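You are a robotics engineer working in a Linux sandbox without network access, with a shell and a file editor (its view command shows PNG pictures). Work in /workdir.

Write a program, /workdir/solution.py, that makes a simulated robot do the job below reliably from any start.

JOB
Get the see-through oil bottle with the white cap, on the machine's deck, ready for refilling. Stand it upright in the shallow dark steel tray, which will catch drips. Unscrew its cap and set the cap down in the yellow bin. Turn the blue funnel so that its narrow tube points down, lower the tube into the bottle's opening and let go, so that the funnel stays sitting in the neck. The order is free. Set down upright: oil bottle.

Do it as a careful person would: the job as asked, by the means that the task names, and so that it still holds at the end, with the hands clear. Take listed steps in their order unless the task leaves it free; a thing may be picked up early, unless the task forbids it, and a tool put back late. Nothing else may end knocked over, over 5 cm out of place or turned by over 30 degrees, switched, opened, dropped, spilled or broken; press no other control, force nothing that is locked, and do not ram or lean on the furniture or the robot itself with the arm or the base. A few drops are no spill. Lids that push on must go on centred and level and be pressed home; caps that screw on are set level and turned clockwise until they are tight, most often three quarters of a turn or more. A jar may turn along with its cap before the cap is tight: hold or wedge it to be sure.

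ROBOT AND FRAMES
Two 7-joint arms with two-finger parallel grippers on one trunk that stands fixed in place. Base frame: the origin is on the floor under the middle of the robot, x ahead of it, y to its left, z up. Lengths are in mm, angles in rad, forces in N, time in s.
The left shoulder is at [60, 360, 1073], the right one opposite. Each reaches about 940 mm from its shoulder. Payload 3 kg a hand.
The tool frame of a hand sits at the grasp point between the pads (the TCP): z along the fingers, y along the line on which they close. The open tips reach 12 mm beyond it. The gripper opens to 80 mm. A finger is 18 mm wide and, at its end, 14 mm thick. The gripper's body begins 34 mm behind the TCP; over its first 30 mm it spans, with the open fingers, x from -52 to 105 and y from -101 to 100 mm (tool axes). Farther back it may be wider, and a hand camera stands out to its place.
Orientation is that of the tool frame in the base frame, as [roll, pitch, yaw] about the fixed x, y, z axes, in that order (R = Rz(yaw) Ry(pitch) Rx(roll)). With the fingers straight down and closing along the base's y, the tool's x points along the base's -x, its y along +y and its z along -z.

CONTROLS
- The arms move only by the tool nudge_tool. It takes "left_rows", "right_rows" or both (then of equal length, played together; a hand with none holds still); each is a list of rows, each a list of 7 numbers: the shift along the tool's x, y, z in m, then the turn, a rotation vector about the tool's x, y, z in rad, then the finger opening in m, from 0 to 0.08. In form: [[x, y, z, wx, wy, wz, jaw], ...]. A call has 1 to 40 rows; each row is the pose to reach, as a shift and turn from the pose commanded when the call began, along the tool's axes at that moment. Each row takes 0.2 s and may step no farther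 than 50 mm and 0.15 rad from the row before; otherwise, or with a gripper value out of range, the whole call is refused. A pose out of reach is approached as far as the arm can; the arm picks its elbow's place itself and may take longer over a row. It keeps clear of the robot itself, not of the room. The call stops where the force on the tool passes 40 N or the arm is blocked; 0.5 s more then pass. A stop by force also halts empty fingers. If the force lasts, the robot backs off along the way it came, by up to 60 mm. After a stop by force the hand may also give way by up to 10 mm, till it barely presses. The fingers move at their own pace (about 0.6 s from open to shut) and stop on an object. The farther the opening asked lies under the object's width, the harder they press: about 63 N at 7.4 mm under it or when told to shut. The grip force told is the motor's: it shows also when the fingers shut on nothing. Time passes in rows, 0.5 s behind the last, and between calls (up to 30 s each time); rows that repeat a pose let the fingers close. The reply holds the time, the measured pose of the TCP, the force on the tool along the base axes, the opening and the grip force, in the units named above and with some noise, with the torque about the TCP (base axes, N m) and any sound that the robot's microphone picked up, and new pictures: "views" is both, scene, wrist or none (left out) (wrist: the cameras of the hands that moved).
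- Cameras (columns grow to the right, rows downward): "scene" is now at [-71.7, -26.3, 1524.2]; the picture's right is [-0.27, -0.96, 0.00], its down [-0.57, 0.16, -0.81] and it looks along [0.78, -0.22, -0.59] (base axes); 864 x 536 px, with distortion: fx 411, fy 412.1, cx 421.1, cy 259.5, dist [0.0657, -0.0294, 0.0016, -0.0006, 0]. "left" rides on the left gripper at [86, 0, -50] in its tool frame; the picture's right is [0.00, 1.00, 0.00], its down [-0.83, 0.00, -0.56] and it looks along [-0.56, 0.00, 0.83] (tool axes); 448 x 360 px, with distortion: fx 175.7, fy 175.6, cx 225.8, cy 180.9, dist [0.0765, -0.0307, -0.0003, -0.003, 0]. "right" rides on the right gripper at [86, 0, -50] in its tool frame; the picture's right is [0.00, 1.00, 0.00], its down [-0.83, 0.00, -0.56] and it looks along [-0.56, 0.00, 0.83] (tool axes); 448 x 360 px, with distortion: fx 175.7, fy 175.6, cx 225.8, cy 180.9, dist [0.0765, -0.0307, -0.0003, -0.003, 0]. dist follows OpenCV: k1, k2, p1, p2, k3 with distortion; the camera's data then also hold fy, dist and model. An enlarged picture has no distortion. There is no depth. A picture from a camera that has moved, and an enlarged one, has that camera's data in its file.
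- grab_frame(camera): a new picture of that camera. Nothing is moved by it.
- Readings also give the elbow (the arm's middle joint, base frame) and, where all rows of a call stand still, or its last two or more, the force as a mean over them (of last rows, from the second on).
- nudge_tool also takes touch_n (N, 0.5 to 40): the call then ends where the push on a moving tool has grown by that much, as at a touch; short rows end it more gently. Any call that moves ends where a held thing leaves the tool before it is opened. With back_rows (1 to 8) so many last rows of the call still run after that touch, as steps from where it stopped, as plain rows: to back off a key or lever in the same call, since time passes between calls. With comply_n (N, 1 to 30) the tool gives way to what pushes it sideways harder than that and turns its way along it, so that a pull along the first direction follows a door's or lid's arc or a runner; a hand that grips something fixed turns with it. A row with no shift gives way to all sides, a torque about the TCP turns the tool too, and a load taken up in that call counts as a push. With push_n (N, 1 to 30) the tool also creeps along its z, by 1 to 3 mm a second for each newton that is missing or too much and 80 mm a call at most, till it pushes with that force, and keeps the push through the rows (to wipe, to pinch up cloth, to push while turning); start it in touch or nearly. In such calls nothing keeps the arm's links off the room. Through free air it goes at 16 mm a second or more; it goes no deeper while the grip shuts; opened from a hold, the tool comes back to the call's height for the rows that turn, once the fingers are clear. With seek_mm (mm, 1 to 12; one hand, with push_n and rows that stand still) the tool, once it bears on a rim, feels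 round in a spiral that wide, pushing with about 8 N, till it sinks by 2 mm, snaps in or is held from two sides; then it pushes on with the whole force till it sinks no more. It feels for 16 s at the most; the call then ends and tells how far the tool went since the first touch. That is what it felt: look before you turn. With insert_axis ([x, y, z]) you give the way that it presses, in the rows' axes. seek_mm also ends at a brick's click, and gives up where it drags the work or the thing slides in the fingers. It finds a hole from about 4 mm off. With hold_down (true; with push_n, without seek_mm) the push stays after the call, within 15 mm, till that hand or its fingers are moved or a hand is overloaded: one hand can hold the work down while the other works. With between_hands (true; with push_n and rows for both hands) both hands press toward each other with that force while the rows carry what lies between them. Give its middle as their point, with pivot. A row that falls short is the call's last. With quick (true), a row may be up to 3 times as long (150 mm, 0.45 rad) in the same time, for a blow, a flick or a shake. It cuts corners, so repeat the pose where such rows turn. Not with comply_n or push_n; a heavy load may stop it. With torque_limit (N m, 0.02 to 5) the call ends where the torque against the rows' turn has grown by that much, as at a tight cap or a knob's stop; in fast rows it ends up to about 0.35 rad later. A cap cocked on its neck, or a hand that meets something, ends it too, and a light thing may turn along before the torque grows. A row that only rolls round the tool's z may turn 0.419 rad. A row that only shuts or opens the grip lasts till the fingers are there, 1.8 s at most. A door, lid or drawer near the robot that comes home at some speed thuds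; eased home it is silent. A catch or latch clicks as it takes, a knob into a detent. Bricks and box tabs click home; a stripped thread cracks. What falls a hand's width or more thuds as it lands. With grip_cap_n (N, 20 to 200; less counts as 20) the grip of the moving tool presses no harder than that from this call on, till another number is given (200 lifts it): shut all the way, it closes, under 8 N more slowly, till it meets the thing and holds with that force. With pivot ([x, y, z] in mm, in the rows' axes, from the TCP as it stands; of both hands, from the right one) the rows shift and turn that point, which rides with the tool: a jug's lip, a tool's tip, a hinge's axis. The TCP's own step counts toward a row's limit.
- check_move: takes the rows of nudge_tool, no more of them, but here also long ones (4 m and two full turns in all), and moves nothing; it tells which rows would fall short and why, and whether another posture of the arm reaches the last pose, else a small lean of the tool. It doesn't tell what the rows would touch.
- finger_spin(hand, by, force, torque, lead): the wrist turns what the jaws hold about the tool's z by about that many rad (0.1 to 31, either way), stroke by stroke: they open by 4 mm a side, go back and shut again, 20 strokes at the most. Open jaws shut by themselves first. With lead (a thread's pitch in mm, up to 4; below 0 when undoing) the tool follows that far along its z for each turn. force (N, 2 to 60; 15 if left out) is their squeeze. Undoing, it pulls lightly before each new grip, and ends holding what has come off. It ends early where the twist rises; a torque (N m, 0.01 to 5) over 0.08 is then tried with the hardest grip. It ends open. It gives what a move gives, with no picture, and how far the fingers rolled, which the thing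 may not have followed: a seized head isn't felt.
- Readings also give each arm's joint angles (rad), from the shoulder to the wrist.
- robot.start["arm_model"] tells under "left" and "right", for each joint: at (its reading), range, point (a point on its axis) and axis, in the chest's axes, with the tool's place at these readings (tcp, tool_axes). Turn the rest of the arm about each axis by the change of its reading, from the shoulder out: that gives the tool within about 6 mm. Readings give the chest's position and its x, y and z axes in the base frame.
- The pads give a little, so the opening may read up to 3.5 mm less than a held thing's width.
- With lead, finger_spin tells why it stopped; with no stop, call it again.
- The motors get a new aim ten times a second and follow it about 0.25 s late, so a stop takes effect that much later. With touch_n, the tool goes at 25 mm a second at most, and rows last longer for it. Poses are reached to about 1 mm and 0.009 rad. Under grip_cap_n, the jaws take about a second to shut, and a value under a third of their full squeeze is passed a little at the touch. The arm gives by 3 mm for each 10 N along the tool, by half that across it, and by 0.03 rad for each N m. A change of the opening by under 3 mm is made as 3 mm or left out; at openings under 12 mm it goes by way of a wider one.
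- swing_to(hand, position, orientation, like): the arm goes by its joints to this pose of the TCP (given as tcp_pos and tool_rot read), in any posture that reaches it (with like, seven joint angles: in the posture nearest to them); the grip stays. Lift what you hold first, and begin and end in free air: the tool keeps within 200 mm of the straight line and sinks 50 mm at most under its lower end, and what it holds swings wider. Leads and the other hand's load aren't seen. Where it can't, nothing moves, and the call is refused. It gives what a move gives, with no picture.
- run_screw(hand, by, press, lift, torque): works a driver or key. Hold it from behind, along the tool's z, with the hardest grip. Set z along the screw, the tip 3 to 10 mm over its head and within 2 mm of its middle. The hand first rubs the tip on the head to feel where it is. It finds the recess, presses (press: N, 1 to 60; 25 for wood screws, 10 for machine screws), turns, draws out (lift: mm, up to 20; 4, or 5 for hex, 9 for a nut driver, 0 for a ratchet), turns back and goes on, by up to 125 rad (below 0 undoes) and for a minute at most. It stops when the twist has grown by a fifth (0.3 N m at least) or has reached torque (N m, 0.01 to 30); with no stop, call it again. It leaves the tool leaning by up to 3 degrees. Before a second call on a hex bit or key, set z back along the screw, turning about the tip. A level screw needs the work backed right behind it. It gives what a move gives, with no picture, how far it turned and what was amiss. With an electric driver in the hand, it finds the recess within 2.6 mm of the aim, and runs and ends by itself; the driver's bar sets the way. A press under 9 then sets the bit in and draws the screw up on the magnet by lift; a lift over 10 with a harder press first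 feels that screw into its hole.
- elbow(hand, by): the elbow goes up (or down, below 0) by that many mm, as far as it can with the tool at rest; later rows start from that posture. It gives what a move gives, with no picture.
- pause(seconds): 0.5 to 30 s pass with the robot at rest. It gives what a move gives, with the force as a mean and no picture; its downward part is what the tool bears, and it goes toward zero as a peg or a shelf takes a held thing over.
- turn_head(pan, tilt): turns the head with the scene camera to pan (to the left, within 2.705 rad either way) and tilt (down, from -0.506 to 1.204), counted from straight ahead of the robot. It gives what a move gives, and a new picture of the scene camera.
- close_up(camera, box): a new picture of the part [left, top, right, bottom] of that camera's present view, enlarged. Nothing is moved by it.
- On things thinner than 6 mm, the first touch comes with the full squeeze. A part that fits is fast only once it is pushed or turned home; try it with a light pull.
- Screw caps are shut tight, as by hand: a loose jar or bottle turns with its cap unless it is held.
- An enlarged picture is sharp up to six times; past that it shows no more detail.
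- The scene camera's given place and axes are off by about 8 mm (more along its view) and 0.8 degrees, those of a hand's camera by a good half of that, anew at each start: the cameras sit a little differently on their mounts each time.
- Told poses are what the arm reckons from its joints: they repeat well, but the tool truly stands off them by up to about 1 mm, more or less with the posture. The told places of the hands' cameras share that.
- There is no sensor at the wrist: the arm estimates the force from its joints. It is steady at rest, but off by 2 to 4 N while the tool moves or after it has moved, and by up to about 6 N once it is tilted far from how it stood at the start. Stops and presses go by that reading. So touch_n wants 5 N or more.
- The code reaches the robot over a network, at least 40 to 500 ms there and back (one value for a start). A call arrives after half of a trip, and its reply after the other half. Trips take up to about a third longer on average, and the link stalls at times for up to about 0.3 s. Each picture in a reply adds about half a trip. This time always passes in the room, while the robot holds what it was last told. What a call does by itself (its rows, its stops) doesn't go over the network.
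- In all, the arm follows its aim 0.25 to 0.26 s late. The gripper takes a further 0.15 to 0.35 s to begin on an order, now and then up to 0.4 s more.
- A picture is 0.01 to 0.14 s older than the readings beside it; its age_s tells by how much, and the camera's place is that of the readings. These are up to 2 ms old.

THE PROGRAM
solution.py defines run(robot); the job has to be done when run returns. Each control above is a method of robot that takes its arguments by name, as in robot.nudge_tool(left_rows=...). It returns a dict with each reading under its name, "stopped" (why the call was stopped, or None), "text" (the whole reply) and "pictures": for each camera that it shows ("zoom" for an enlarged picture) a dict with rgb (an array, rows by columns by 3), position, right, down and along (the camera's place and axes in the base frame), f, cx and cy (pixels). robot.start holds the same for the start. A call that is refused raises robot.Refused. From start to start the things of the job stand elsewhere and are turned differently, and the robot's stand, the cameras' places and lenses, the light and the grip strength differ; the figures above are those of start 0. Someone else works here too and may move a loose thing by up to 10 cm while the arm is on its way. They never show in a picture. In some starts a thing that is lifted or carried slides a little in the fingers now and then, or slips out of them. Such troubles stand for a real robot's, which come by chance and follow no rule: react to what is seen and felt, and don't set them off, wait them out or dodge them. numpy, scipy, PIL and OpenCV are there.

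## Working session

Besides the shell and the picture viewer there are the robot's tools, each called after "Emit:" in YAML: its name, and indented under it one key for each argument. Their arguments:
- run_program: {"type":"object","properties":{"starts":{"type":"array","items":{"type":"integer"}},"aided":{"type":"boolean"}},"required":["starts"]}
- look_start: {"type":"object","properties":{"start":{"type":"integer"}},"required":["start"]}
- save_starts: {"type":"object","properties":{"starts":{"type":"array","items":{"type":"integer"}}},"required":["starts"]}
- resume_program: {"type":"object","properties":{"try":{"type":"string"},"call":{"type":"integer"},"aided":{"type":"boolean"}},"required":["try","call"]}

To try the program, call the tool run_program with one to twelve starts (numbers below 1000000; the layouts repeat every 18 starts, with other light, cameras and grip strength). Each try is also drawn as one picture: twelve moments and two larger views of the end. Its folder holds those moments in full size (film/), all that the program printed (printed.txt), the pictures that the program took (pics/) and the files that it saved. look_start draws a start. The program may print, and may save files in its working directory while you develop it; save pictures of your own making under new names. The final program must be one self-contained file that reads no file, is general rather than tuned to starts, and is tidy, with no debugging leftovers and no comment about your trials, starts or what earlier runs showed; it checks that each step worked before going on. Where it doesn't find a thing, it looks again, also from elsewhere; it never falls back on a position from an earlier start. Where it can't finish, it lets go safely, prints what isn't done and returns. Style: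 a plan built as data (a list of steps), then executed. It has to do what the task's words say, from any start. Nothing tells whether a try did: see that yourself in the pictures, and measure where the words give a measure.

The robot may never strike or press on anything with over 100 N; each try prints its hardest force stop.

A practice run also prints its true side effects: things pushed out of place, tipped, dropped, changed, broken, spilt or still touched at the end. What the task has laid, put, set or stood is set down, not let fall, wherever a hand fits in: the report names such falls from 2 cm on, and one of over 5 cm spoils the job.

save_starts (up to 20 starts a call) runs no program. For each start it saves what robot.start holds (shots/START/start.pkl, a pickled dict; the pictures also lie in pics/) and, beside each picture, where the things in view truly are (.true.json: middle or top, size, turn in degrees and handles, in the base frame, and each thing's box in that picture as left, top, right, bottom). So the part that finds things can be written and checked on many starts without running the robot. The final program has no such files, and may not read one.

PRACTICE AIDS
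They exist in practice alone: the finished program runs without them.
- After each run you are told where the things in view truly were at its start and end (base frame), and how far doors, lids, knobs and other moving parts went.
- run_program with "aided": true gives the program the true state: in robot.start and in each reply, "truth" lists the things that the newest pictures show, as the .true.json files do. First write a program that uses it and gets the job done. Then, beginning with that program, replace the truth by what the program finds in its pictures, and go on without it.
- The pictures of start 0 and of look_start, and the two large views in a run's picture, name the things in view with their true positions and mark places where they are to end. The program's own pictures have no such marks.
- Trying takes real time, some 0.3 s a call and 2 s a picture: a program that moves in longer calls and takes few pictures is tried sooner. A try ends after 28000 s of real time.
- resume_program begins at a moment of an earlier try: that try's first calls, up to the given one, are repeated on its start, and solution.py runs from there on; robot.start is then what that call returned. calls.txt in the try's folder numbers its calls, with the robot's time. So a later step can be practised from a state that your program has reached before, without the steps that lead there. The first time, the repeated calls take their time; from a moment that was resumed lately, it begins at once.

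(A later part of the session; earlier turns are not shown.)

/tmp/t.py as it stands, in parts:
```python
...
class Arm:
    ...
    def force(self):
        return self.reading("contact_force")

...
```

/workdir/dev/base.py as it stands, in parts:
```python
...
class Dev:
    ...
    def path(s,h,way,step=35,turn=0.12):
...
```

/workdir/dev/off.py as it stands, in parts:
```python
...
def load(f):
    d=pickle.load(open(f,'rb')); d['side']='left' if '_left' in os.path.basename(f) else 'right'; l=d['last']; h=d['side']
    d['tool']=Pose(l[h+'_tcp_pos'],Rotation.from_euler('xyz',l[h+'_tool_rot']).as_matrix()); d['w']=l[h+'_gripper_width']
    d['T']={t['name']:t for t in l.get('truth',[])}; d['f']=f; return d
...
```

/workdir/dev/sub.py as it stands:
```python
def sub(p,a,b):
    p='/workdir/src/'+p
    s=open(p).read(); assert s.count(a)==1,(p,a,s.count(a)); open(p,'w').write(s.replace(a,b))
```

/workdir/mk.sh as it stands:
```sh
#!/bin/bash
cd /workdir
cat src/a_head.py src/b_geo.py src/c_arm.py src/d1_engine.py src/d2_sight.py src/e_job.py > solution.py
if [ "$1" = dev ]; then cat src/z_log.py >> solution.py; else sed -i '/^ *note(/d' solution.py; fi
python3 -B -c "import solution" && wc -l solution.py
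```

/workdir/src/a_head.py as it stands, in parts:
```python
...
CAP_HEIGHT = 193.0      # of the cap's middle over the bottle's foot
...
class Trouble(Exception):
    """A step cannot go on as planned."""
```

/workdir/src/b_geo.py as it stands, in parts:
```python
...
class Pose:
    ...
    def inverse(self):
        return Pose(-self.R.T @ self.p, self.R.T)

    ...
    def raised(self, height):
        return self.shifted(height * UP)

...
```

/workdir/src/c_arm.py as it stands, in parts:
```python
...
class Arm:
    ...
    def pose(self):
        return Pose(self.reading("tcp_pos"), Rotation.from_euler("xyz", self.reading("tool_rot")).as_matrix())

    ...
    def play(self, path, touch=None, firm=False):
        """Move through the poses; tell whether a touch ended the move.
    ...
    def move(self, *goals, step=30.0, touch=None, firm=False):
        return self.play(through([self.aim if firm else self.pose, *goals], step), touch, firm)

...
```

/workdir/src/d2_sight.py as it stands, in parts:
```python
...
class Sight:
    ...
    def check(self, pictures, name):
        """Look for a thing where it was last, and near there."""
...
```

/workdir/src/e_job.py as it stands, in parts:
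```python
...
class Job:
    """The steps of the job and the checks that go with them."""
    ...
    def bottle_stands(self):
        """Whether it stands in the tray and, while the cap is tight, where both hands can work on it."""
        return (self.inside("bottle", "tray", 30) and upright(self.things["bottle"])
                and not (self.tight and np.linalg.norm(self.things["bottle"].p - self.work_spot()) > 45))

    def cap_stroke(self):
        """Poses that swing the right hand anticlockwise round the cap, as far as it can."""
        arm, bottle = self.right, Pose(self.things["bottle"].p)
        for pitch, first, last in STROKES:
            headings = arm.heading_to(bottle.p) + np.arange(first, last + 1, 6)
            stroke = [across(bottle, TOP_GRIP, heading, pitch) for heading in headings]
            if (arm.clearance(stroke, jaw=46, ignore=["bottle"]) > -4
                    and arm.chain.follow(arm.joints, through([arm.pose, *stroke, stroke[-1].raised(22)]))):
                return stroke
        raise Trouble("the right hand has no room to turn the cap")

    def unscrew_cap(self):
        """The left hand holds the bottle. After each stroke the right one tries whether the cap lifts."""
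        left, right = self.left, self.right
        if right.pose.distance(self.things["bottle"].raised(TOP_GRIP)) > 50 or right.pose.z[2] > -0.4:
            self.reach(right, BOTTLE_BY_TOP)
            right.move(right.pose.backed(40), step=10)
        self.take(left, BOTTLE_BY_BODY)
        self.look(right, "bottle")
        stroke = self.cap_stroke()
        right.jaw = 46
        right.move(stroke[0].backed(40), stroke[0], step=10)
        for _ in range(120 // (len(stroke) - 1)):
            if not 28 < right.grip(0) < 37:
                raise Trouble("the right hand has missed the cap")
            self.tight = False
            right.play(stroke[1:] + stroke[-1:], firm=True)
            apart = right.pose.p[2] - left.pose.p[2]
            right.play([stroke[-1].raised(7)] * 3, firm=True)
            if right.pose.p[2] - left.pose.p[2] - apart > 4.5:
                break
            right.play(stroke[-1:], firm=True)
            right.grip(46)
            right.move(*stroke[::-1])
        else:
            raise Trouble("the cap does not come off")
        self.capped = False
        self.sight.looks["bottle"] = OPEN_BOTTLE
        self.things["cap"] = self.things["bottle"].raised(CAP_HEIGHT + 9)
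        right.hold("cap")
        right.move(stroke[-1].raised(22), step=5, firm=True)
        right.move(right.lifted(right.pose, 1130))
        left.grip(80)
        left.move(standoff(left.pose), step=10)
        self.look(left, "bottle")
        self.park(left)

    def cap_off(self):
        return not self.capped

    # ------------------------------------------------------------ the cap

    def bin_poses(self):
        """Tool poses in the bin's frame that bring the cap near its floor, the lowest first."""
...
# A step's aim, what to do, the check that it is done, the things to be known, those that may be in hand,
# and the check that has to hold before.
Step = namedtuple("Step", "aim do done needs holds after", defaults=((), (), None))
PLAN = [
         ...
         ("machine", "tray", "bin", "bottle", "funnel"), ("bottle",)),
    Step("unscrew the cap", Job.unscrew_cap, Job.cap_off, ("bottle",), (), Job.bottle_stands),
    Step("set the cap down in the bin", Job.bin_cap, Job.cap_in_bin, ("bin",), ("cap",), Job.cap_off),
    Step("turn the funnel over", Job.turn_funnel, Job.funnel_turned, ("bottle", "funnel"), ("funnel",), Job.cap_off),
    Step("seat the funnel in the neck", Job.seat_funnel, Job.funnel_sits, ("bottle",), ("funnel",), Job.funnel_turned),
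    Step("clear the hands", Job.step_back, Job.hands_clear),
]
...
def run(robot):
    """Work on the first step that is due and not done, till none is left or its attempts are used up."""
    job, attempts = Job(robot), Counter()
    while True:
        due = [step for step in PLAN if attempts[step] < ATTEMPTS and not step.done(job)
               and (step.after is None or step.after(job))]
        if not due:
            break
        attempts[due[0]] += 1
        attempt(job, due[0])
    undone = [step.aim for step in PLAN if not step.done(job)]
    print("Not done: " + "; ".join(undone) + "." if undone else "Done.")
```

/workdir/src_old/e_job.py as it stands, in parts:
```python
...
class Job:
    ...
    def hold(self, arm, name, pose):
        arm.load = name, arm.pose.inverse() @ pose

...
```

```bash
cd /workdir; sed -n 44,53p runs/027_start201/calls.txt | cut -c1-400; python3 - <<'E'
import pickle
d=pickle.load(open('runs/027_start201/s051.pkl','rb'))
print(d['readings']['text'])
E
for d in runs/027_start20[02345]; do echo $d; awk '/== unscrew/{f=1} /== set the cap/{f=0} f' $d/log.txt | grep -E "^[0-9]+ r .* n(3|10|9|8) " | cut -c1-90; done
```

```text
44 118.4 s nudge_tool
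45 118.6 s grab_frame
46 121.4 s nudge_tool
47 123.3 s nudge_tool
48 126.0 s nudge_tool
49 127.4 s nudge_tool
50 128.7 s nudge_tool
51 129.8 s nudge_tool
52 131.7 s nudge_tool
53 134.5 s nudge_tool
clock: 129.8
left_tcp_pos: [787.6, 53.6, 979.5]
left_tool_rot: [-2.388, -1.543, -1.985]
left_contact_force: [4.1, 4.1, 1.5]
left_wrist_torque: [0.11, 0.1, 0.01]
left_gripper_width: 69.9
left_grasp_force: 64.5
left_joint angles: [0.241, 0.759, -0.033, 1.553, 1.969, 1.169, 0.742]
left_elbow: [330.0, 296.0, 1245.0]
right_tcp_pos: [787.2, 46.4, 1095.1]
right_tool_rot: [-3.128, 0.784, -1.991]
right_contact_force: [-4.6, -4.1, -2.2]
right_wrist_torque: [-0.21, 0.68, 0.09]
right_gripper_width: 32.4
right_grasp_force: 66.0
right_joint angles: [-0.103, 0.827, 0.829, 1.304, -0.091, 0.583, -0.74]
right_elbow: [334.9, -328.1, 1246.1]
right joints allow a turn about the tool's z of: [3.142, -3.316]
chest position: [-0.3, -0.9, 1072.9]
chest axes: [[1.0, -0.0002, 0.0004], [0.0002, 1.0, 0.0008], [-0.0004, -0.0008, 1.0]]
head pan, tilt: [-0.019, 0.454]
stops so far: 1, the hardest at 60 N
stopped in row 2 (right hand): the force on the tool passed its limit at 60 N (the readings are from after the stop); the commanded pose is now the measured one
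runs/027_start200
48 r t115.2 n10 [749.1 104.3 1064.7] F[0.8 -1.3 2.6] w32.4/67.8 q[-0.04 0.85 0.84 1.36 -0.
49 r t116.4 n3 [749.0 104.5 1066.3] F[2.5 0.5 -8.4] w32.4/67.9 q[-0.04 0.85 0.83 1.35 -0.1
52 r t121.7 n10 [747.7 105.8 1064.7] F[-0.3 -0.1 0.5] w46.4/0.0 q[0.75 0.64 -0.2 1.45 -0.3
54 r t125.9 n10 [748.6 104.2 1064.2] F[1.2 -1.0 0.9] w32.4/67.6 q[-0.04 0.85 0.83 1.35 -0.
55 r t127.0 n3 [748.8 104.2 1066.2] F[3.5 -1.1 -8.6] w32.4/66.9 q[-0.03 0.85 0.83 1.35 -0.
58 r t132.2 n10 [747.5 105.9 1064.1] F[0.6 -0.3 0.5] w46.4/0.0 q[0.79 0.65 -0.25 1.45 -0.3
60 r t136.8 n10 [748.7 104.3 1064.5] F[0.9 0.1 0.8] w32.4/68.3 q[-0.03 0.84 0.82 1.36 -0.0
61 r t138.0 n3 [749.1 104.5 1067.6] F[-0.2 0.4 -10.3] w32.0/68.1 q[-0.03 0.84 0.82 1.35 -0
64 r t143.2 n10 [747.3 105.5 1064.3] F[-0.1 0.3 1.5] w46.1/0.1 q[0.78 0.64 -0.23 1.46 -0.3
66 r t147.6 n10 [747.8 104.3 1065.1] F[2.4 0.3 2.0] w32.4/67.3 q[-0.02 0.84 0.81 1.36 -0.0
67 r t148.7 n3 [748.1 104.5 1067.9] F[1.8 0.6 -8.8] w32.4/67.5 q[-0.02 0.83 0.81 1.35 -0.0
70 r t153.7 n10 [747.8 105.2 1064.5] F[-0.9 -0.2 0.9] w46.4/0.0 q[0.79 0.65 -0.25 1.46 -0.
72 r t158.0 n10 [748.9 104.3 1064.9] F[0.6 0.2 4.4] w32.4/67.6 q[-0.04 0.85 0.83 1.36 -0.0
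73 r t159.2 n3 [748.8 104.6 1068.0] F[2.3 0.6 -7.6] w32.4/67.6 q[-0.03 0.84 0.83 1.35 -0.0
76 r t164.3 n10 [747.6 103.9 1063.9] F[1.0 0.5 0.0] w46.4/0.1 q[0.78 0.64 -0.24 1.46 -0.35
78 r t168.4 n10 [747.5 103.7 1063.9] F[1.6 -0.8 0.8] w32.4/68.3 q[-0.04 0.84 0.83 1.37 -0.
79 r t169.6 n3 [747.7 104.1 1070.7] F[-0.3 -0.4 -0.4] w32.4/67.7 q[-0.04 0.84 0.83 1.36 -0
80 r t170.8 n3 [747.5 104.4 1085.4] F[-0.4 1.3 -0.2] w32.4/67.9 q[-0.04 0.82 0.83 1.34 -0.
runs/027_start202
48 r t130.1 n10 [738.7 127.3 1064.0] F[0.4 -0.5 0.7] w32.5/64.0 q[0.02 0.86 0.82 1.33 -0.0
49 r t131.5 n3 [739.3 128.2 1066.6] F[2.1 -2.5 -11.3] w32.5/64.6 q[0.02 0.86 0.81 1.32 -0.
52 r t137.4 n10 [737.3 127.5 1063.3] F[-0.6 -0.1 0.6] w46.5/0.0 q[0.81 0.66 -0.24 1.43 -0.
54 r t142.2 n10 [738.1 128.1 1064.2] F[1.3 2.1 1.4] w32.5/64.0 q[0.02 0.85 0.8 1.34 -0.07 
55 r t143.7 n3 [738.6 127.8 1065.1] F[1.6 2.0 -8.4] w32.5/63.6 q[0.02 0.85 0.8 1.33 -0.07 
58 r t150.2 n10 [738.3 128.5 1061.6] F[0.2 0.1 0.5] w45.6/0.1 q[0.81 0.67 -0.24 1.43 -0.34
60 r t155.0 n10 [739.4 128.1 1062.9] F[1.4 0.8 2.1] w32.8/63.8 q[0.03 0.86 0.8 1.32 -0.07 
61 r t156.4 n3 [739.9 128.3 1064.1] F[1.7 0.2 -6.1] w32.8/63.3 q[0.03 0.86 0.79 1.32 -0.07
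64 r t163.0 n10 [737.6 128.8 1063.0] F[-0.5 -1.1 -0.2] w45.6/0.1 q[0.83 0.66 -0.26 1.44 -0
66 r t167.8 n10 [739.1 127.8 1063.9] F[0.2 2.5 0.8] w32.5/63.7 q[0.03 0.85 0.8 1.34 -0.06 
67 r t169.2 n3 [739.6 128.2 1064.8] F[1.4 1.4 -8.3] w32.8/64.2 q[0.03 0.85 0.79 1.33 -0.06
70 r t174.9 n10 [738.1 128.7 1063.4] F[-1.6 -1.7 -1.4] w45.6/0.1 q[0.82 0.66 -0.25 1.43 -0
72 r t179.7 n10 [738.7 128.0 1064.3] F[0.4 1.6 1.1] w32.5/64.0 q[0.03 0.85 0.79 1.32 -0.04
73 r t181.2 n3 [738.8 128.0 1069.4] F[0.1 0.1 -1.7] w32.5/64.0 q[0.03 0.85 0.79 1.32 -0.04
74 r t182.6 n3 [739.0 127.4 1085.0] F[0.7 -1.1 0.6] w32.5/63.5 q[0.03 0.83 0.79 1.3 -0.04 
runs/027_start203
48 r t129.2 n10 [797.4 52.5 1064.5] F[-1.9 1.9 3.0] w32.2/62.8 q[-0.09 0.91 0.84 1.25 -0.1
49 r t130.7 n3 [797.7 52.7 1067.2] F[-2.7 1.8 -10.3] w32.2/62.5 q[-0.08 0.91 0.83 1.25 -0.
52 r t136.8 n10 [796.5 52.7 1063.5] F[-0.2 0.2 0.8] w46.2/0.1 q[0.63 0.69 -0.16 1.37 -0.4 
54 r t141.6 n10 [797.1 52.5 1064.6] F[-2.0 2.1 4.0] w32.2/62.8 q[-0.08 0.9 0.82 1.25 -0.13
55 r t143.1 n3 [797.7 52.6 1066.8] F[-2.4 0.3 -10.7] w32.2/62.6 q[-0.08 0.9 0.82 1.25 -0.1
58 r t149.3 n10 [796.9 52.1 1063.5] F[0.5 -0.2 0.4] w46.2/0.1 q[0.66 0.69 -0.19 1.37 -0.38
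60 r t154.2 n10 [797.2 51.5 1064.2] F[-3.1 2.0 1.9] w32.6/63.1 q[-0.08 0.9 0.81 1.26 -0.11
61 r t155.6 n3 [797.7 52.4 1066.6] F[-3.0 -0.1 -10.4] w32.6/62.6 q[-0.07 0.89 0.81 1.26 -0
64 r t161.5 n10 [796.7 52.9 1064.1] F[-0.3 -0.8 0.3] w46.6/0.1 q[0.63 0.69 -0.16 1.37 -0.4
66 r t166.3 n10 [797.3 52.1 1064.6] F[-2.3 1.8 4.6] w32.6/62.9 q[-0.08 0.9 0.82 1.26 -0.13
67 r t167.8 n3 [798.0 52.6 1066.5] F[-3.8 -0.9 -9.5] w32.6/62.8 q[-0.08 0.9 0.83 1.25 -0.1
70 r t173.8 n10 [796.9 52.3 1063.8] F[0.2 -0.5 -0.1] w45.5/0.1 q[0.65 0.69 -0.18 1.36 -0.3
72 r t178.8 n10 [797.6 51.8 1064.3] F[-2.8 1.5 1.7] w32.6/63.3 q[-0.08 0.89 0.81 1.27 -0.1
73 r t180.3 n3 [797.7 52.3 1066.7] F[-2.4 -0.4 -10.3] w32.6/62.5 q[-0.07 0.89 0.81 1.26 -0
76 r t186.0 n10 [796.7 52.5 1063.5] F[-0.8 0.7 -0.1] w45.5/0.1 q[0.65 0.69 -0.18 1.37 -0.3
78 r t190.9 n10 [797.4 51.6 1064.0] F[-2.3 0.6 1.2] w32.6/63.1 q[-0.07 0.9 0.81 1.25 -0.09
79 r t192.4 n3 [797.8 51.2 1070.7] F[-1.4 -0.3 0.8] w32.6/62.5 q[-0.07 0.89 0.81 1.25 -0.0
80 r t193.8 n3 [797.5 51.5 1085.7] F[-2.8 0.0 -0.3] w32.6/62.8 q[-0.07 0.87 0.81 1.23 -0.0
runs/027_start204
48 r t119.3 n10 [790.3 41.2 1064.5] F[-1.8 -1.2 1.1] w32.6/68.4 q[0.03 0.77 0.6 1.33 0.21 
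49 r t120.5 n3 [790.4 41.8 1066.6] F[-1.3 0.1 -8.4] w32.6/68.2 q[0.03 0.77 0.6 1.32 0.2 0.
52 r t127.3 n10 [792.5 40.1 1062.1] F[-0.3 1.6 -0.4] w45.6/0.0 q[0.87 0.7 -0.47 1.46 -0.06
54 r t132.5 n10 [790.8 42.8 1063.3] F[0.5 1.4 -1.2] w32.6/67.8 q[0.01 0.78 0.64 1.34 0.18 
55 r t133.7 n3 [790.9 42.5 1065.4] F[0.1 2.3 -10.3] w32.6/67.5 q[0.01 0.78 0.63 1.34 0.18 
58 r t139.8 n10 [793.4 38.6 1063.7] F[0.9 -2.3 0.3] w46.6/0.1 q[0.83 0.69 -0.42 1.44 -0.1 
60 r t144.1 n10 [791.4 40.6 1064.9] F[-3.0 3.9 0.9] w32.3/67.8 q[0.0 0.78 0.64 1.33 0.16 0
61 r t145.3 n3 [791.7 40.4 1066.2] F[-2.4 3.3 -6.8] w32.3/68.1 q[0.0 0.78 0.64 1.33 0.16 0
64 r t151.0 n10 [792.4 40.2 1063.5] F[1.1 -0.5 0.0] w46.2/0.1 q[0.82 0.68 -0.4 1.44 -0.11 
66 r t156.0 n10 [791.3 40.7 1064.3] F[-3.4 2.9 -0.2] w32.3/68.0 q[-0.01 0.79 0.66 1.34 0.1
67 r t157.2 n3 [791.4 40.9 1065.7] F[-1.3 2.3 -7.3] w32.3/68.2 q[-0.01 0.78 0.66 1.33 0.15
70 r t163.0 n10 [792.6 40.5 1063.1] F[-0.3 -0.5 0.1] w46.2/0.0 q[0.81 0.69 -0.4 1.44 -0.13
72 r t167.4 n10 [792.0 41.0 1063.6] F[-0.5 2.2 1.1] w32.6/67.8 q[-0.02 0.8 0.68 1.33 0.13 
73 r t168.7 n3 [792.1 41.1 1070.4] F[-2.6 1.8 -1.8] w32.6/68.2 q[-0.02 0.79 0.68 1.32 0.13
74 r t169.9 n3 [793.4 39.6 1084.7] F[0.3 2.0 -0.2] w32.6/67.4 q[-0.01 0.78 0.67 1.3 0.13 0
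runs/027_start205
42 r t101.0 n9 [740.3 139.6 1063.3] F[-3.8 -1.5 0.5] w56.6/0.0 q[0.7 0.68 -0.08 1.42 0.17 
54 r t121.0 n10 [740.1 139.0 1064.1] F[-1.0 0.4 -1.3] w32.4/64.2 q[0.22 0.79 0.53 1.26 0.2
55 r t122.2 n3 [740.5 139.1 1066.7] F[-1.6 0.0 -12.2] w32.4/63.7 q[0.23 0.79 0.53 1.25 0.2
58 r t127.6 n10 [740.4 139.8 1064.5] F[-2.3 -1.8 -2.0] w45.6/0.0 q[1.01 0.74 -0.49 1.38 0.
60 r t132.0 n10 [740.7 139.0 1064.5] F[-4.6 1.9 0.3] w32.8/63.7 q[0.23 0.79 0.52 1.26 0.29
61 r t133.2 n3 [741.4 139.2 1067.0] F[-5.0 1.8 -11.4] w32.8/63.2 q[0.24 0.78 0.51 1.25 0.2
64 r t138.5 n10 [741.0 138.3 1064.4] F[-2.6 -2.3 -2.4] w45.6/0.1 q[1.0 0.73 -0.47 1.39 0.0
66 r t142.8 n10 [740.4 138.9 1064.0] F[-4.3 1.8 1.3] w32.8/63.8 q[0.22 0.79 0.54 1.26 0.26
67 r t144.0 n3 [741.0 139.4 1066.5] F[-4.9 2.2 -8.5] w32.8/64.2 q[0.22 0.79 0.53 1.25 0.25
70 r t149.5 n10 [740.1 139.7 1062.4] F[-3.1 -2.3 -4.4] w45.6/0.0 q[1.0 0.74 -0.47 1.4 -0.0
72 r t153.8 n10 [739.6 138.8 1063.1] F[-2.1 0.8 2.0] w32.8/64.5 q[0.2 0.8 0.57 1.27 0.23 0
73 r t155.0 n3 [740.3 139.2 1066.2] F[-2.7 1.9 -8.9] w32.8/64.1 q[0.2 0.8 0.56 1.26 0.23 0
76 r t160.1 n10 [740.2 139.5 1063.2] F[-3.6 -0.9 -1.8] w45.6/0.1 q[0.97 0.73 -0.43 1.39 -0
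78 r t164.4 n10 [740.4 138.4 1064.1] F[-3.0 1.1 1.0] w32.4/63.5 q[0.2 0.79 0.56 1.27 0.25 
79 r t165.6 n3 [740.5 138.5 1069.4] F[-3.3 0.3 -2.9] w32.4/64.1 q[0.21 0.79 0.55 1.26 0.24
80 r t166.8 n3 [740.7 138.5 1084.6] F[-4.4 0.1 -0.9] w32.4/64.0 q[0.21 0.78 0.55 1.24 0.24
```

```bash
cd /workdir; cat dev/sub.py; cat > /tmp/e1.py <<'E'
import sys; sys.path.insert(0,'dev')
from sub import sub
f='src/e_job.py'
sub(f,'''    def unscrew_cap(self):
        """The left hand holds the bottle. After each stroke the right one tries whether the cap lifts."""
''','''    def cap_comes_off(self, tool):
        """Pull at the cap a little. If it lifts, draw it off the neck, which must take no force."""
        def gap():
            return self.right.pose.p[2] - self.left.pose.p[2]

        arm, before = self.right, gap()
        arm.play([tool.raised(7)] * 3, firm=True)
        if gap() - before < 4.5:
            arm.play([tool], firm=True)
            return False
        if arm.move(tool.raised(28), step=3, touch=9, firm=True) or gap() - before < 23:
            arm.move(tool, step=5)
            raise Trouble("the bottle comes up with the cap")
        return True

    def unscrew_cap(self):
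        """The left hand holds the bottle. After each stroke the right one tries whether the cap comes off."""
''')
sub(f,'''            apart = right.pose.p[2] - left.pose.p[2]
            right.play([stroke[-1].raised(7)] * 3, firm=True)
            if right.pose.p[2] - left.pose.p[2] - apart > 4.5:
                break
            right.play(stroke[-1:], firm=True)
''','''            if self.cap_comes_off(stroke[-1]):
                break
''')
sub(f,'''        self.things["cap"] = self.things["bottle"].raised(CAP_HEIGHT + 9)
        right.hold("cap")
        right.move(stroke[-1].raised(22), step=5, firm=True)
''','''        self.things["cap"] = right.pose @ stroke[-1].inverse() @ self.things["bottle"].raised(CAP_HEIGHT + 2)
        right.hold("cap")
''')
sub(f,'stroke[-1].raised(22)]))):','stroke[-1].raised(28)]))):')
sub(f,'''    def cap_off(self):
        return not self.capped
''','''    def cap_off(self):
        return not self.capped

    def bottle_ready(self):
        return self.bottle_stands() and self.cap_off()
''')
sub(f,'''# and the check that has to hold before.
Step = namedtuple("Step", "aim do done needs holds after", defaults=((), (), None))''','''# and the checks that have to hold before.
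Step = namedtuple("Step", "aim do done needs holds after", defaults=((), (), ()))''')
sub(f,'''("bottle",), (), Job.bottle_stands),''','''("bottle",), (), (Job.bottle_stands,)),''')
sub(f,'''("bin",), ("cap",), Job.cap_off),''','''("bin",), ("cap",), (Job.cap_off,)),''')
sub(f,'''Job.funnel_turned, ("bottle", "funnel"), ("funnel",), Job.cap_off),''','''Job.funnel_turned,
         ("bottle", "funnel"), ("funnel",), (Job.bottle_stands, Job.cap_off)),''')
sub(f,'''Job.funnel_sits, ("bottle",), ("funnel",), Job.funnel_turned),''','''Job.funnel_sits,
         ("bottle",), ("funnel",), (Job.bottle_stands, Job.funnel_turned)),''')
sub(f,'''
    def bottle_ready(self):
        return self.bottle_stands() and self.cap_off()
''','')
sub(f,'''               and (step.after is None or step.after(job))]''','''               and all(check(job) for check in step.after)]''')
E
python3 /tmp/e1.py; ./mk.sh dev; sed -n 90,330p runs/027_start201/log.txt | grep -v "^      \*" | grep -E "==|TROUBLE|see|cpu|stopped" | cut -c1-170 | head -80
```

```text
def sub(p,a,b):
    p='/workdir/src/'+p
    s=open(p).read(); assert s.count(a)==1,(p,a,s.count(a)); open(p,'w').write(s.replace(a,b))
1447 solution.py
cpu 1.8
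== set the cap down in the bin
   58 see bin x1 ok q0.80/0.64 n6 [ 726.1 -502.3  860.4] tilt 0.0 yaw 143 err [-0.9  1.7  0.4] dtilt 0.0
60 r t168.9 n25 [789.4 -498.3 1003.3] F[0.6 0.6 -1.0] w32.4/64.6 q[-0.52 0.49 0.36 1.81 0.04 0.34 1.56] >> stops so far: 1, the hardest at 60 N stopped in row 3 (right ha
62 r t171.2 n25 [790.4 -498.9 1002.8] F[1.5 1.2 -2.5] w32.4/64.3 q[-0.52 0.49 0.36 1.8 0.04 0.34 1.55] >> stops so far: 1, the hardest at 60 N stopped in row 3 (right han
TROUBLE the cap has caught on something
cpu 16.8
== set the cap down in the bin
   69 see bin x1 ok q0.85/0.56 n6 [ 763.6 -537.4  860.8] tilt 0.0 yaw 155 err [-0.4 -1.4  0.8] dtilt 0.0
   71 see bin x1 ok q0.62/0.41 n6 [ 805.7 -554.5  860.1] tilt 0.0 yaw 155 err [-0.3  0.5  0.1] dtilt 0.0
73 r t237.9 n3 [830.0 -568.4 1028.3] F[-0.7 0.7 0.9] w20.7/0.0 q[-0.63 0.7 0.51 1.37 -0.57 0.78 -1.55] >> stops so far: 1, the hardest at 60 N stopped in row 3 (right han
TROUBLE the cap has slipped out of the right hand
cpu 41.3
== set the cap down in the bin
   80 see bin x1 ok q0.95/0.86 n6 [ 919.3 -628.2  860. ] tilt 0.0 yaw -0 err [-0.7  0.8  0. ] dtilt 0.0
   80 see cap x1 NO q0.17/0.00 n1 [ 988.5 -573.4  872. ] tilt 0.0 yaw 0 err [218.5 -72.4 -24. ] dtilt -90.0
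   82 see bin x1 ok q0.72/0.38 n6 [ 919.3 -628.2  860. ] tilt 0.0 yaw -0 err [-0.7  0.8  0. ] dtilt 0.0
   82 see cap x1 NO q0.20/0.17 n5 [ 905.4 -684.5  872. ] tilt 0.0 yaw 0 err [ 135.4 -183.5  -24. ] dtilt -90.0
   82 see cap x1 NO q0.31/0.28 n5 [ 845.  -689.6  877.3] tilt 90.4 yaw -87 err [  75.  -188.6  -18.7] dtilt 0.4
   89 see cap x3 NO q0.48/0.48 n30 [ 727.1 -635.3  876.6] tilt 89.8 yaw 132 err [ -42.9 -134.3  -19.4] dtilt -0.2
   91 see cap x3 NO q0.48/0.44 n30 [764.  305.  876.9] tilt 89.2 yaw 0 err [ -6.  806.  -19.1] dtilt -0.8
   93 see cap x3 NO q0.49/0.36 n30 [ 783.7 -509.   878. ] tilt 86.8 yaw 61 err [ 13.7  -8.  -18. ] dtilt -3.2
TROUBLE cannot find the cap
cpu 108.5
== set the cap down in the bin
   100 see bin x1 ok q0.80/0.46 n6 [ 919.4 -628.6  860.6] tilt 0.0 yaw -0 err [-0.6  0.4  0.6] dtilt 0.0
   100 see cap x1 NO q0.18/0.10 n5 [ 918.3 -683.4  872. ] tilt 0.0 yaw 0 err [ 148.3 -182.4  -24. ] dtilt -90.0
   100 see cap x1 NO q0.30/0.27 n4 [ 909.3 -687.6  877.1] tilt 90.5 yaw -100 err [ 139.3 -186.6  -18.9] dtilt 0.5
   102 see bin x1 ok q0.74/0.38 n6 [ 919.  -628.7  860.4] tilt 0.0 yaw 0 err [-1.   0.3  0.4] dtilt 0.0
   102 see cap x1 NO q0.20/0.17 n5 [ 908.  -684.5  872. ] tilt 0.0 yaw 0 err [ 138.  -183.5  -24. ] dtilt -90.0
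   102 see cap x1 NO q0.35/0.30 n5 [ 985.4 -689.9  877. ] tilt 90.4 yaw -86 err [ 215.4 -188.9  -19. ] dtilt 0.4
   109 see cap x3 NO q0.47/0.46 n30 [ 726.7 -636.2  876.9] tilt 90.9 yaw -39 err [ -43.3 -135.2  -19.1] dtilt 0.9
   111 see cap x3 NO q0.43/0.39 n30 [ 678.6 -638.8  868. ] tilt 0.0 yaw 0 err [ -91.4 -137.8  -28. ] dtilt -90.0
   113 see cap x3 NO q0.51/0.38 n30 [ 783.1 -508.4  878.4] tilt 92.0 yaw -130 err [ 13.1  -7.4 -17.6] dtilt 2.0
TROUBLE cannot find the cap
cpu 106.3
== set the cap down in the bin
   120 see bin x1 ok q0.77/0.29 n6 [ 918.8 -628.7  861.5] tilt 0.0 yaw 0 err [-1.2  0.3  1.5] dtilt 0.0
   120 see cap x1 NO q0.16/0.15 n5 [ 907.7 -684.   872. ] tilt 0.0 yaw 0 err [ 137.7 -183.   -24. ] dtilt -90.0
   120 see cap x1 NO q0.31/0.27 n5 [ 996.9 -684.   876.8] tilt 89.7 yaw -9 err [ 226.9 -183.   -19.2] dtilt -0.3
   122 see bin x1 ok q0.80/0.43 n6 [ 918.8 -628.4  860.5] tilt 0.0 yaw 0 err [-1.2  0.6  0.5] dtilt 0.0
   122 see cap x1 NO q0.19/0.15 n5 [ 922.  -684.5  872. ] tilt 0.0 yaw 0 err [ 152.  -183.5  -24. ] dtilt -90.0
   122 see cap x1 NO q0.33/0.32 n5 [ 845.  -689.   877.2] tilt 90.2 yaw -87 err [  75.  -188.   -18.8] dtilt 0.2
   129 see cap x3 NO q0.47/0.47 n30 [ 726.3 -634.7  877.1] tilt 89.9 yaw 172 err [ -43.7 -133.7  -18.9] dtilt -0.1
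   131 see cap x3 NO q0.45/0.44 n30 [ 779.9 -522.3  877.7] tilt 88.1 yaw 63 err [  9.9 -21.3 -18.3] dtilt -1.9
   133 see cap x3 NO q0.48/0.39 n30 [ 782.4 -508.5  877.8] tilt 87.8 yaw 63 err [ 12.4  -7.5 -18.2] dtilt -2.2
TROUBLE cannot find the cap
cpu 75.8
== turn the funnel over
   139 see funnel x1 ok q0.90/0.17 n6 [ 702.8 -226.6  860. ] tilt 0.0 yaw 0 err [10.8 11.4  0.5] dtilt 0.0 BAD
   141 see funnel x1 ok q1.03/0.00 n1 [ 704.8 -227.8  860. ] tilt 0.0 yaw -105 err [0.3 0.5 0.5] dtilt 0.0
   144 see funnel x1 ok q0.99/0.00 n1 [ 703.8 -228.9  860.4] tilt 0.0 yaw -102 err [-0.3 -0.7  0.9] dtilt 0.0
   150 see funnel x1 ok q0.71/0.47 n5 [ 760.  -118.8 1148.3] tilt 118.5 yaw 173 err [-0.2  0.4  1.2] dtilt -1.5
   153 see funnel x2 ok q0.72/0.39 n5 [ 759.9 -118.9 1148.9] tilt 120.6 yaw 172 err [-0.6  1.8 -0.5] dtilt 0.6
   157 see funnel x2 ok q0.74/0.41 n5 [ 760.1 -119.3 1148.5] tilt 120.8 yaw 173 err [-0.4  1.4 -0.9] dtilt 0.8
cpu 3.7
== seat the funnel in the neck
   162 see funnel x1 ok q0.80/0.00 n1 [ 762.4 -118.9 1154.6] tilt 122.6 yaw 178 err [ 0.6  1.2 -0.7] dtilt 0.6
   167 see bottle x2 NO q0.24/0.23 n11 [724.1  27.4 864. ] tilt 0.0 yaw 0 err [  6.1 607.4  67. ] dtilt -90.0
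TROUBLE the bottle and the funnel are not both to be seen
cpu 1.9
== stand the bottle in the tray
   176 see bottle x3 ok q0.87/0.64 n30 [ 662.4 -657.8  900.7] tilt 89.5 yaw -22 err [-1.7  5.2  5.7] dtilt -0.5 BAD
178 l t715.2 n16 [680.6 -105.7 954.2] F[0.5 2.1 0.1] w3.3/66.2 q[0.63 0.64 0.04 1.79 0.23 -0.08 -0.25] >> stops so far: 1, the hardest at 60 N stopped in row 16 (left han
180 l t717.5 n3 [680.9 -106.4 953.1] F[-1.6 1.7 1.1] w3.3/66.4 q[0.63 0.65 0.05 1.79 0.23 -0.09 -0.24] >> stops so far: 1, the hardest at 60 N stopped in row 3 (left hand
   191 see funnel x3 ok q0.84/0.33 n31 [667.2 -72.7 917.8] tilt 112.4 yaw 89 err [ 0.8 -1.4  2. ] dtilt -0.6
   194 see bottle x1 ok q0.95/0.00 n1 [ 665.3 -660.2  895.5] tilt 88.2 yaw -8 err [1.  3.  2.5] dtilt -1.8
   197 see bottle x1 ok q0.74/0.58 n6 [ 669.1 -661.   892.8] tilt 88.6 yaw -1 err [ 2.   3.9 -0.8] dtilt -1.4
   202 see bottle x1 ok q0.63/0.47 n5 [882.1 107.3 946.8] tilt 31.2 yaw 46 err [-1.5  0.2  4.5] dtilt -0.8
   203 see tray x1 ok q0.94/0.61 n6 [836.4  88.  860. ] tilt 0.0 yaw 95 err [-1.6  1.   0. ] dtilt 0.0
TROUBLE the right hand finds no clear way
cpu 56.3
== stand the bottle in the tray
TROUBLE the right hand finds no clear way
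cpu 0.1
== stand the bottle in the tray
TROUBLE the right hand finds no clear way
cpu 0.1Traceback (most recent call last):
  File "/tmp/e1.py", line 4, in <module>
    sub(f,'''    def unscrew_cap(self):
    ~~~^^^^^^^^^^^^^^^^^^^^^^^^^^^^^^^^
            """The left hand holds the bottle. After each stroke the right one tries whether the cap lifts."""
            ^^^^^^^^^^^^^^^^^^^^^^^^^^^^^^^^^^^^^^^^^^^^^^^^^^^^^^^^^^^^^^^^^^^^^^^^^^^^^^^^^^^^^^^^^^^^^^^^^^
    ...<16 lines>...
            """The left hand holds the bottle. After each stroke the right one tries whether the cap comes off."""
            ^^^^^^^^^^^^^^^^^^^^^^^^^^^^^^^^^^^^^^^^^^^^^^^^^^^^^^^^^^^^^^^^^^^^^^^^^^^^^^^^^^^^^^^^^^^^^^^^^^^^^^
    ''')
    ^^^^
  File "/workdir/dev/sub.py", line 3, in sub
    s=open(p).read(); assert s.count(a)==1,(p,a,s.count(a)); open(p,'w').write(s.replace(a,b))
      ~~~~^^^
FileNotFoundError: [Errno 2] No such file or directory: '/workdir/src/src/e_job.py'
```

```bash
cd /workdir; sed -i "s#f='src/e_job.py'#f='e_job.py'#" /tmp/e1.py; python3 /tmp/e1.py; ./mk.sh dev; awk '/^19[2-9] |^20[0-9] |^21[0-9] /{f=1} f' runs/027_start201/log.txt | head -70 | cut -c1-170
```

```text
1460 solution.py
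192 l t755.2 n8 [560.9 399.4 1248.9] F[-2.1 -0.1 -1.1] w48.3/0.1 q[0.42 -0.32 -0.43 1.97 -0.13 1.3 0.02] >> stops so far: 1, the hardest at 60 N
193 r t772.5 n13 [787.3 -436.8 969.8] F[-1.7 -1.1 0.7] w55.2/0.0 q[-0.28 1.06 0.77 0.97 -1.34 1.83 -0.52] >> stops so far: 1, the hardest at 60 N
   194 see bottle x1 ok q0.95/0.00 n1 [ 665.3 -660.2  895.5] tilt 88.2 yaw -8 err [1.  3.  2.5] dtilt -1.8
195 r t775.5 n5 [781.2 -465.0 930.7] F[-2.4 -0.7 1.0] w55.2/0.0 q[-0.37 1.04 0.76 1.1 -1.34 1.72 -0.45] >> stops so far: 1, the hardest at 60 N
196 r t777.8 n8 [772.4 -491.7 901.6] F[0.4 -2.1 1.4] w55.2/0.1 q[-0.43 1.04 0.74 1.18 -1.34 1.65 -0.43] >> stops so far: 1, the hardest at 60 N
   197 see bottle x1 ok q0.74/0.58 n6 [ 669.1 -661.   892.8] tilt 88.6 yaw -1 err [ 2.   3.9 -0.8] dtilt -1.4
198 r t783.0 n4 [772.6 -491.7 902.1] F[0.4 -2.6 1.5] w32.4/66.4 q[-0.43 1.04 0.74 1.18 -1.34 1.65 -0.43] >> stops so far: 1, the hardest at 60 N
199 r t784.1 n2 [772.8 -491.9 911.9] F[-2.3 0.3 -3.9] w32.4/66.0 q[-0.44 1.02 0.74 1.19 -1.33 1.65 -0.43] >> stops so far: 1, the hardest at 60 N
      * lube oil bottle [719.0, -581.0, 901.0] -38.0 87
      * lube oil bottle cap [770.0, -501.0, 905.0] -35.0 87
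200 r t786.3 n5 [773.7 -491.8 957.9] F[-0.6 -0.4 -3.0] w32.4/65.8 q[-0.44 0.98 0.78 1.17 -1.32 1.71 -0.48] >> stops so far: 1, the hardest at 60 N
      * lube oil bottle [729.0, -581.0, 922.0] -57.0 73
      * lube oil bottle cap [771.0, -501.0, 950.0] -42.0 73
201 r t793.6 n30 [789.1 50.2 1116.2] F[0.2 -0.8 -4.4] w32.4/66.1 q[-0.22 0.94 1.12 1.32 -1.23 0.67 0.62] >> stops so far: 1, the hardest at 60 N
      * lube oil bottle [840.0, 81.0, 1027.0] -101.0 32
      * lube oil bottle cap [797.0, 55.0, 1107.0] -82.0 32
   202 see bottle x1 ok q0.63/0.47 n5 [882.1 107.3 946.8] tilt 31.2 yaw 46 err [-1.5  0.2  4.5] dtilt -0.8
   203 see tray x1 ok q0.94/0.61 n6 [836.4  88.  860. ] tilt 0.0 yaw 95 err [-1.6  1.   0. ] dtilt 0.0
TROUBLE the right hand finds no clear way
204 l t797.5 n4 [561.2 399.7 1249.1] F[-1.5 2.0 -0.5] w62.4/0.1 q[0.42 -0.32 -0.43 1.96 -0.13 1.3 0.02] >> stops so far: 1, the hardest at 60 N
205 r t801.2 n14 [707.8 -399.6 1228.6] F[0.1 -0.4 -3.8] w32.4/65.6 q[-1.52 1.0 1.82 1.91 -0.9 0.81 -0.02] >> stops so far: 1, the hardest at 60 N
      * lube oil bottle [755.0, -370.0, 1137.0] -103.0 30
      * lube oil bottle cap [716.0, -395.0, 1219.0] -83.0 30
206 l t802.1 n1 [559.7 399.8 1250.3] F[-1.8 1.0 0.5] w62.4/0.1 q[0.41 -0.32 -0.42 1.97 -0.14 1.29 0.04] >> stops so far: 1, the hardest at 60 N
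cpu 56.3
== stand the bottle in the tray
207 l t803.0 n1 [559.9 399.8 1250.2] F[-1.6 1.1 0.4] w62.4/0.0 q[0.41 -0.32 -0.42 1.97 -0.14 1.29 0.04] >> stops so far: 1, the hardest at 60 N
TROUBLE the right hand finds no clear way
208 l t804.7 n4 [560.0 400.3 1249.9] F[-1.3 1.4 0.7] w76.2/0.1 q[0.42 -0.32 -0.42 1.97 -0.13 1.29 0.02] >> stops so far: 1, the hardest at 60 N
209 r t805.6 n1 [709.7 -399.7 1230.1] F[-0.7 0.4 -3.4] w32.4/66.5 q[-1.52 1.0 1.82 1.91 -0.9 0.81 -0.02] >> stops so far: 1, the hardest at 60 N
      * lube oil bottle [756.0, -370.0, 1138.0] -104.0 29
      * lube oil bottle cap [718.0, -395.0, 1221.0] -84.0 29
210 l t806.5 n1 [560.0 400.3 1249.9] F[-1.2 1.4 0.7] w76.2/0.0 q[0.42 -0.32 -0.42 1.97 -0.13 1.29 0.02] >> stops so far: 1, the hardest at 60 N
cpu 0.1
== stand the bottle in the tray
211 l t807.5 n1 [560.0 400.2 1249.9] F[-1.2 1.4 0.7] w76.2/0.0 q[0.42 -0.32 -0.42 1.97 -0.13 1.29 0.02] >> stops so far: 1, the hardest at 60 N
TROUBLE the right hand finds no clear way
212 l t809.0 n4 [560.4 399.5 1249.9] F[-2.4 0.5 0.6] w80.1/0.0 q[0.41 -0.32 -0.42 1.97 -0.13 1.29 0.04] >> stops so far: 1, the hardest at 60 N
213 r t809.9 n1 [709.8 -399.8 1230.0] F[-0.7 0.4 -3.3] w32.4/65.9 q[-1.52 1.0 1.82 1.91 -0.9 0.81 -0.02] >> stops so far: 1, the hardest at 60 N
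214 l t810.8 n1 [559.3 399.2 1250.2] F[-2.6 0.9 -0.5] w80.1/0.1 q[0.41 -0.33 -0.42 1.97 -0.14 1.29 0.03] >> stops so far: 1, the hardest at 60 N
cpu 0.1
== stand the bottle in the tray
215 l t811.7 n1 [560.6 400.3 1250.0] F[-2.9 1.2 -0.9] w80.1/0.0 q[0.41 -0.32 -0.42 1.97 -0.13 1.29 0.02] >> stops so far: 1, the hardest at 60 N
TROUBLE the right hand finds no clear way
216 l t813.2 n4 [560.6 400.3 1250.1] F[-2.9 1.3 -0.9] w80.1/0.0 q[0.41 -0.32 -0.42 1.97 -0.13 1.29 0.02] >> stops so far: 1, the hardest at 60 N
217 r t814.2 n1 [709.8 -399.9 1230.1] F[-0.7 0.3 -3.6] w32.4/66.2 q[-1.52 1.0 1.82 1.91 -0.9 0.81 -0.02] >> stops so far: 1, the hardest at 60 N
218 l t815.1 n1 [559.6 400.4 1250.1] F[-3.0 0.7 -0.5] w80.1/0.1 q[0.41 -0.33 -0.42 1.97 -0.13 1.29 0.02] >> stops so far: 1, the hardest at 60 N
cpu 0.1
== turn the funnel over
219 r t817.1 n6 [701.3 -253.2 1112.6] F[1.5 -1.7 -4.6] w32.4/66.2 q[-1.05 0.66 1.48 1.8 -0.8 1.09 0.48] >> stops so far: 1, the hardest at 60 N
      * lube oil bottle [702.0, -247.0, 1006.0] -129.0 4
      * lube oil bottle cap [705.0, -252.0, 1101.0] -109.0 4
220 r t820.6 n15 [701.9 -251.7 1067.0] F[0.5 -1.6 -1.8] w32.4/66.0 q[-1.02 0.69 1.42 1.86 -0.86 1.02 0.51] >> stops so far: 1, the hardest at 60 N stopped in row 14 (righ
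      * lube oil bottle [702.0, -246.0, 961.0] -129.0 4
      * lube oil bottle cap [706.0, -251.0, 1055.0] -109.0 4
221 r t821.5 n1 [702.2 -251.8 1068.8] F[-0.2 -1.5 -3.0] w32.4/66.2 q[-1.01 0.69 1.42 1.85 -0.85 1.03 0.51] >> stops so far: 1, the hardest at 60 N
222 r t822.8 n4 [701.6 -251.7 1066.9] F[-0.3 -1.2 -4.1] w32.4/65.9 q[-1.01 0.68 1.41 1.86 -0.85 1.02 0.51] >> stops so far: 1, the hardest at 60 N stopped in row 3 (right
223 r t824.7 n4 [701.5 -251.5 1067.0] F[-0.4 -0.6 -0.3] w48.6/0.2 q[-1.01 0.68 1.41 1.86 -0.85 1.02 0.51] >> stops so far: 1, the hardest at 60 N
      * lube oil bottle [698.0, -243.0, 959.0] -130.0 1
      * lube oil bottle cap [699.0, -244.0, 1054.0] -109.0 1
224 r t827.6 n10 [696.5 -252.6 1166.6] F[2.2 1.2 -0.6] w48.3/0.1 q[-1.06 0.61 1.55 1.72 -0.73 1.21 0.43] >> stops so far: 1, the hardest at 60 N
      * lube oil bottle cap [697.0, -241.0, 1054.0] -109.0 0
225 r t829.5 n5 [688.9 -400.1 1249.6] F[0.1 -0.2 2.5] w48.3/0.1 q[-1.08 0.61 1.49 1.34 -0.63 1.64 0.29] >> stops so far: 1, the hardest at 60 N
227 r t832.2 n8 [690.4 -130.2 1248.6] F[0.0 0.3 1.2] w48.3/0.1 q[-0.36 0.67 1.26 1.06 -0.7 1.74 0.65] >> stops so far: 1, the hardest at 60 N
229 l t835.6 n8 [689.2 170.4 1251.3] F[-0.8 0.6 -1.2] w80.1/0.0 q[0.5 0.32 -0.27 1.2 0.06 1.56 0.25] >> stops so far: 1, the hardest at 60 N
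   230 see bottle x3 ok q0.61/0.57 n30 [ 697.1 -242.5  860.1] tilt 0.0 yaw 0 err [ 0.1 -1.5  0.1] dtilt 0.0
231 r t868.2 n8 [754.0 -106.5 979.8] F[-1.2 -1.9 1.7] w44.4/0.0 q[-0.17 1.06 1.01 1.0 -0.75 1.56 1.04] >> stops so far: 1, the hardest at 60 N
   232 see funnel x1 ok q1.06/0.00 n1 [666.4 -71.8 916.2] tilt 112.8 yaw 89 err [-0.2 -0.7  0.1] dtilt -0.2
233 r t871.8 n5 [748.0 -106.5 923.1] F[-2.3 -1.3 0.6] w44.4/0.1 q[-0.2 1.08 0.97 1.13 -0.76 1.43 1.07] >> stops so far: 1, the hardest at 60 N
234 r t874.3 n9 [741.7 -106.9 884.3] F[-2.3 -1.0 3.8] w44.4/0.0 q[-0.22 1.13 0.97 1.18 -0.8 1.37 1.09] >> stops so far: 1, the hardest at 60 N
```

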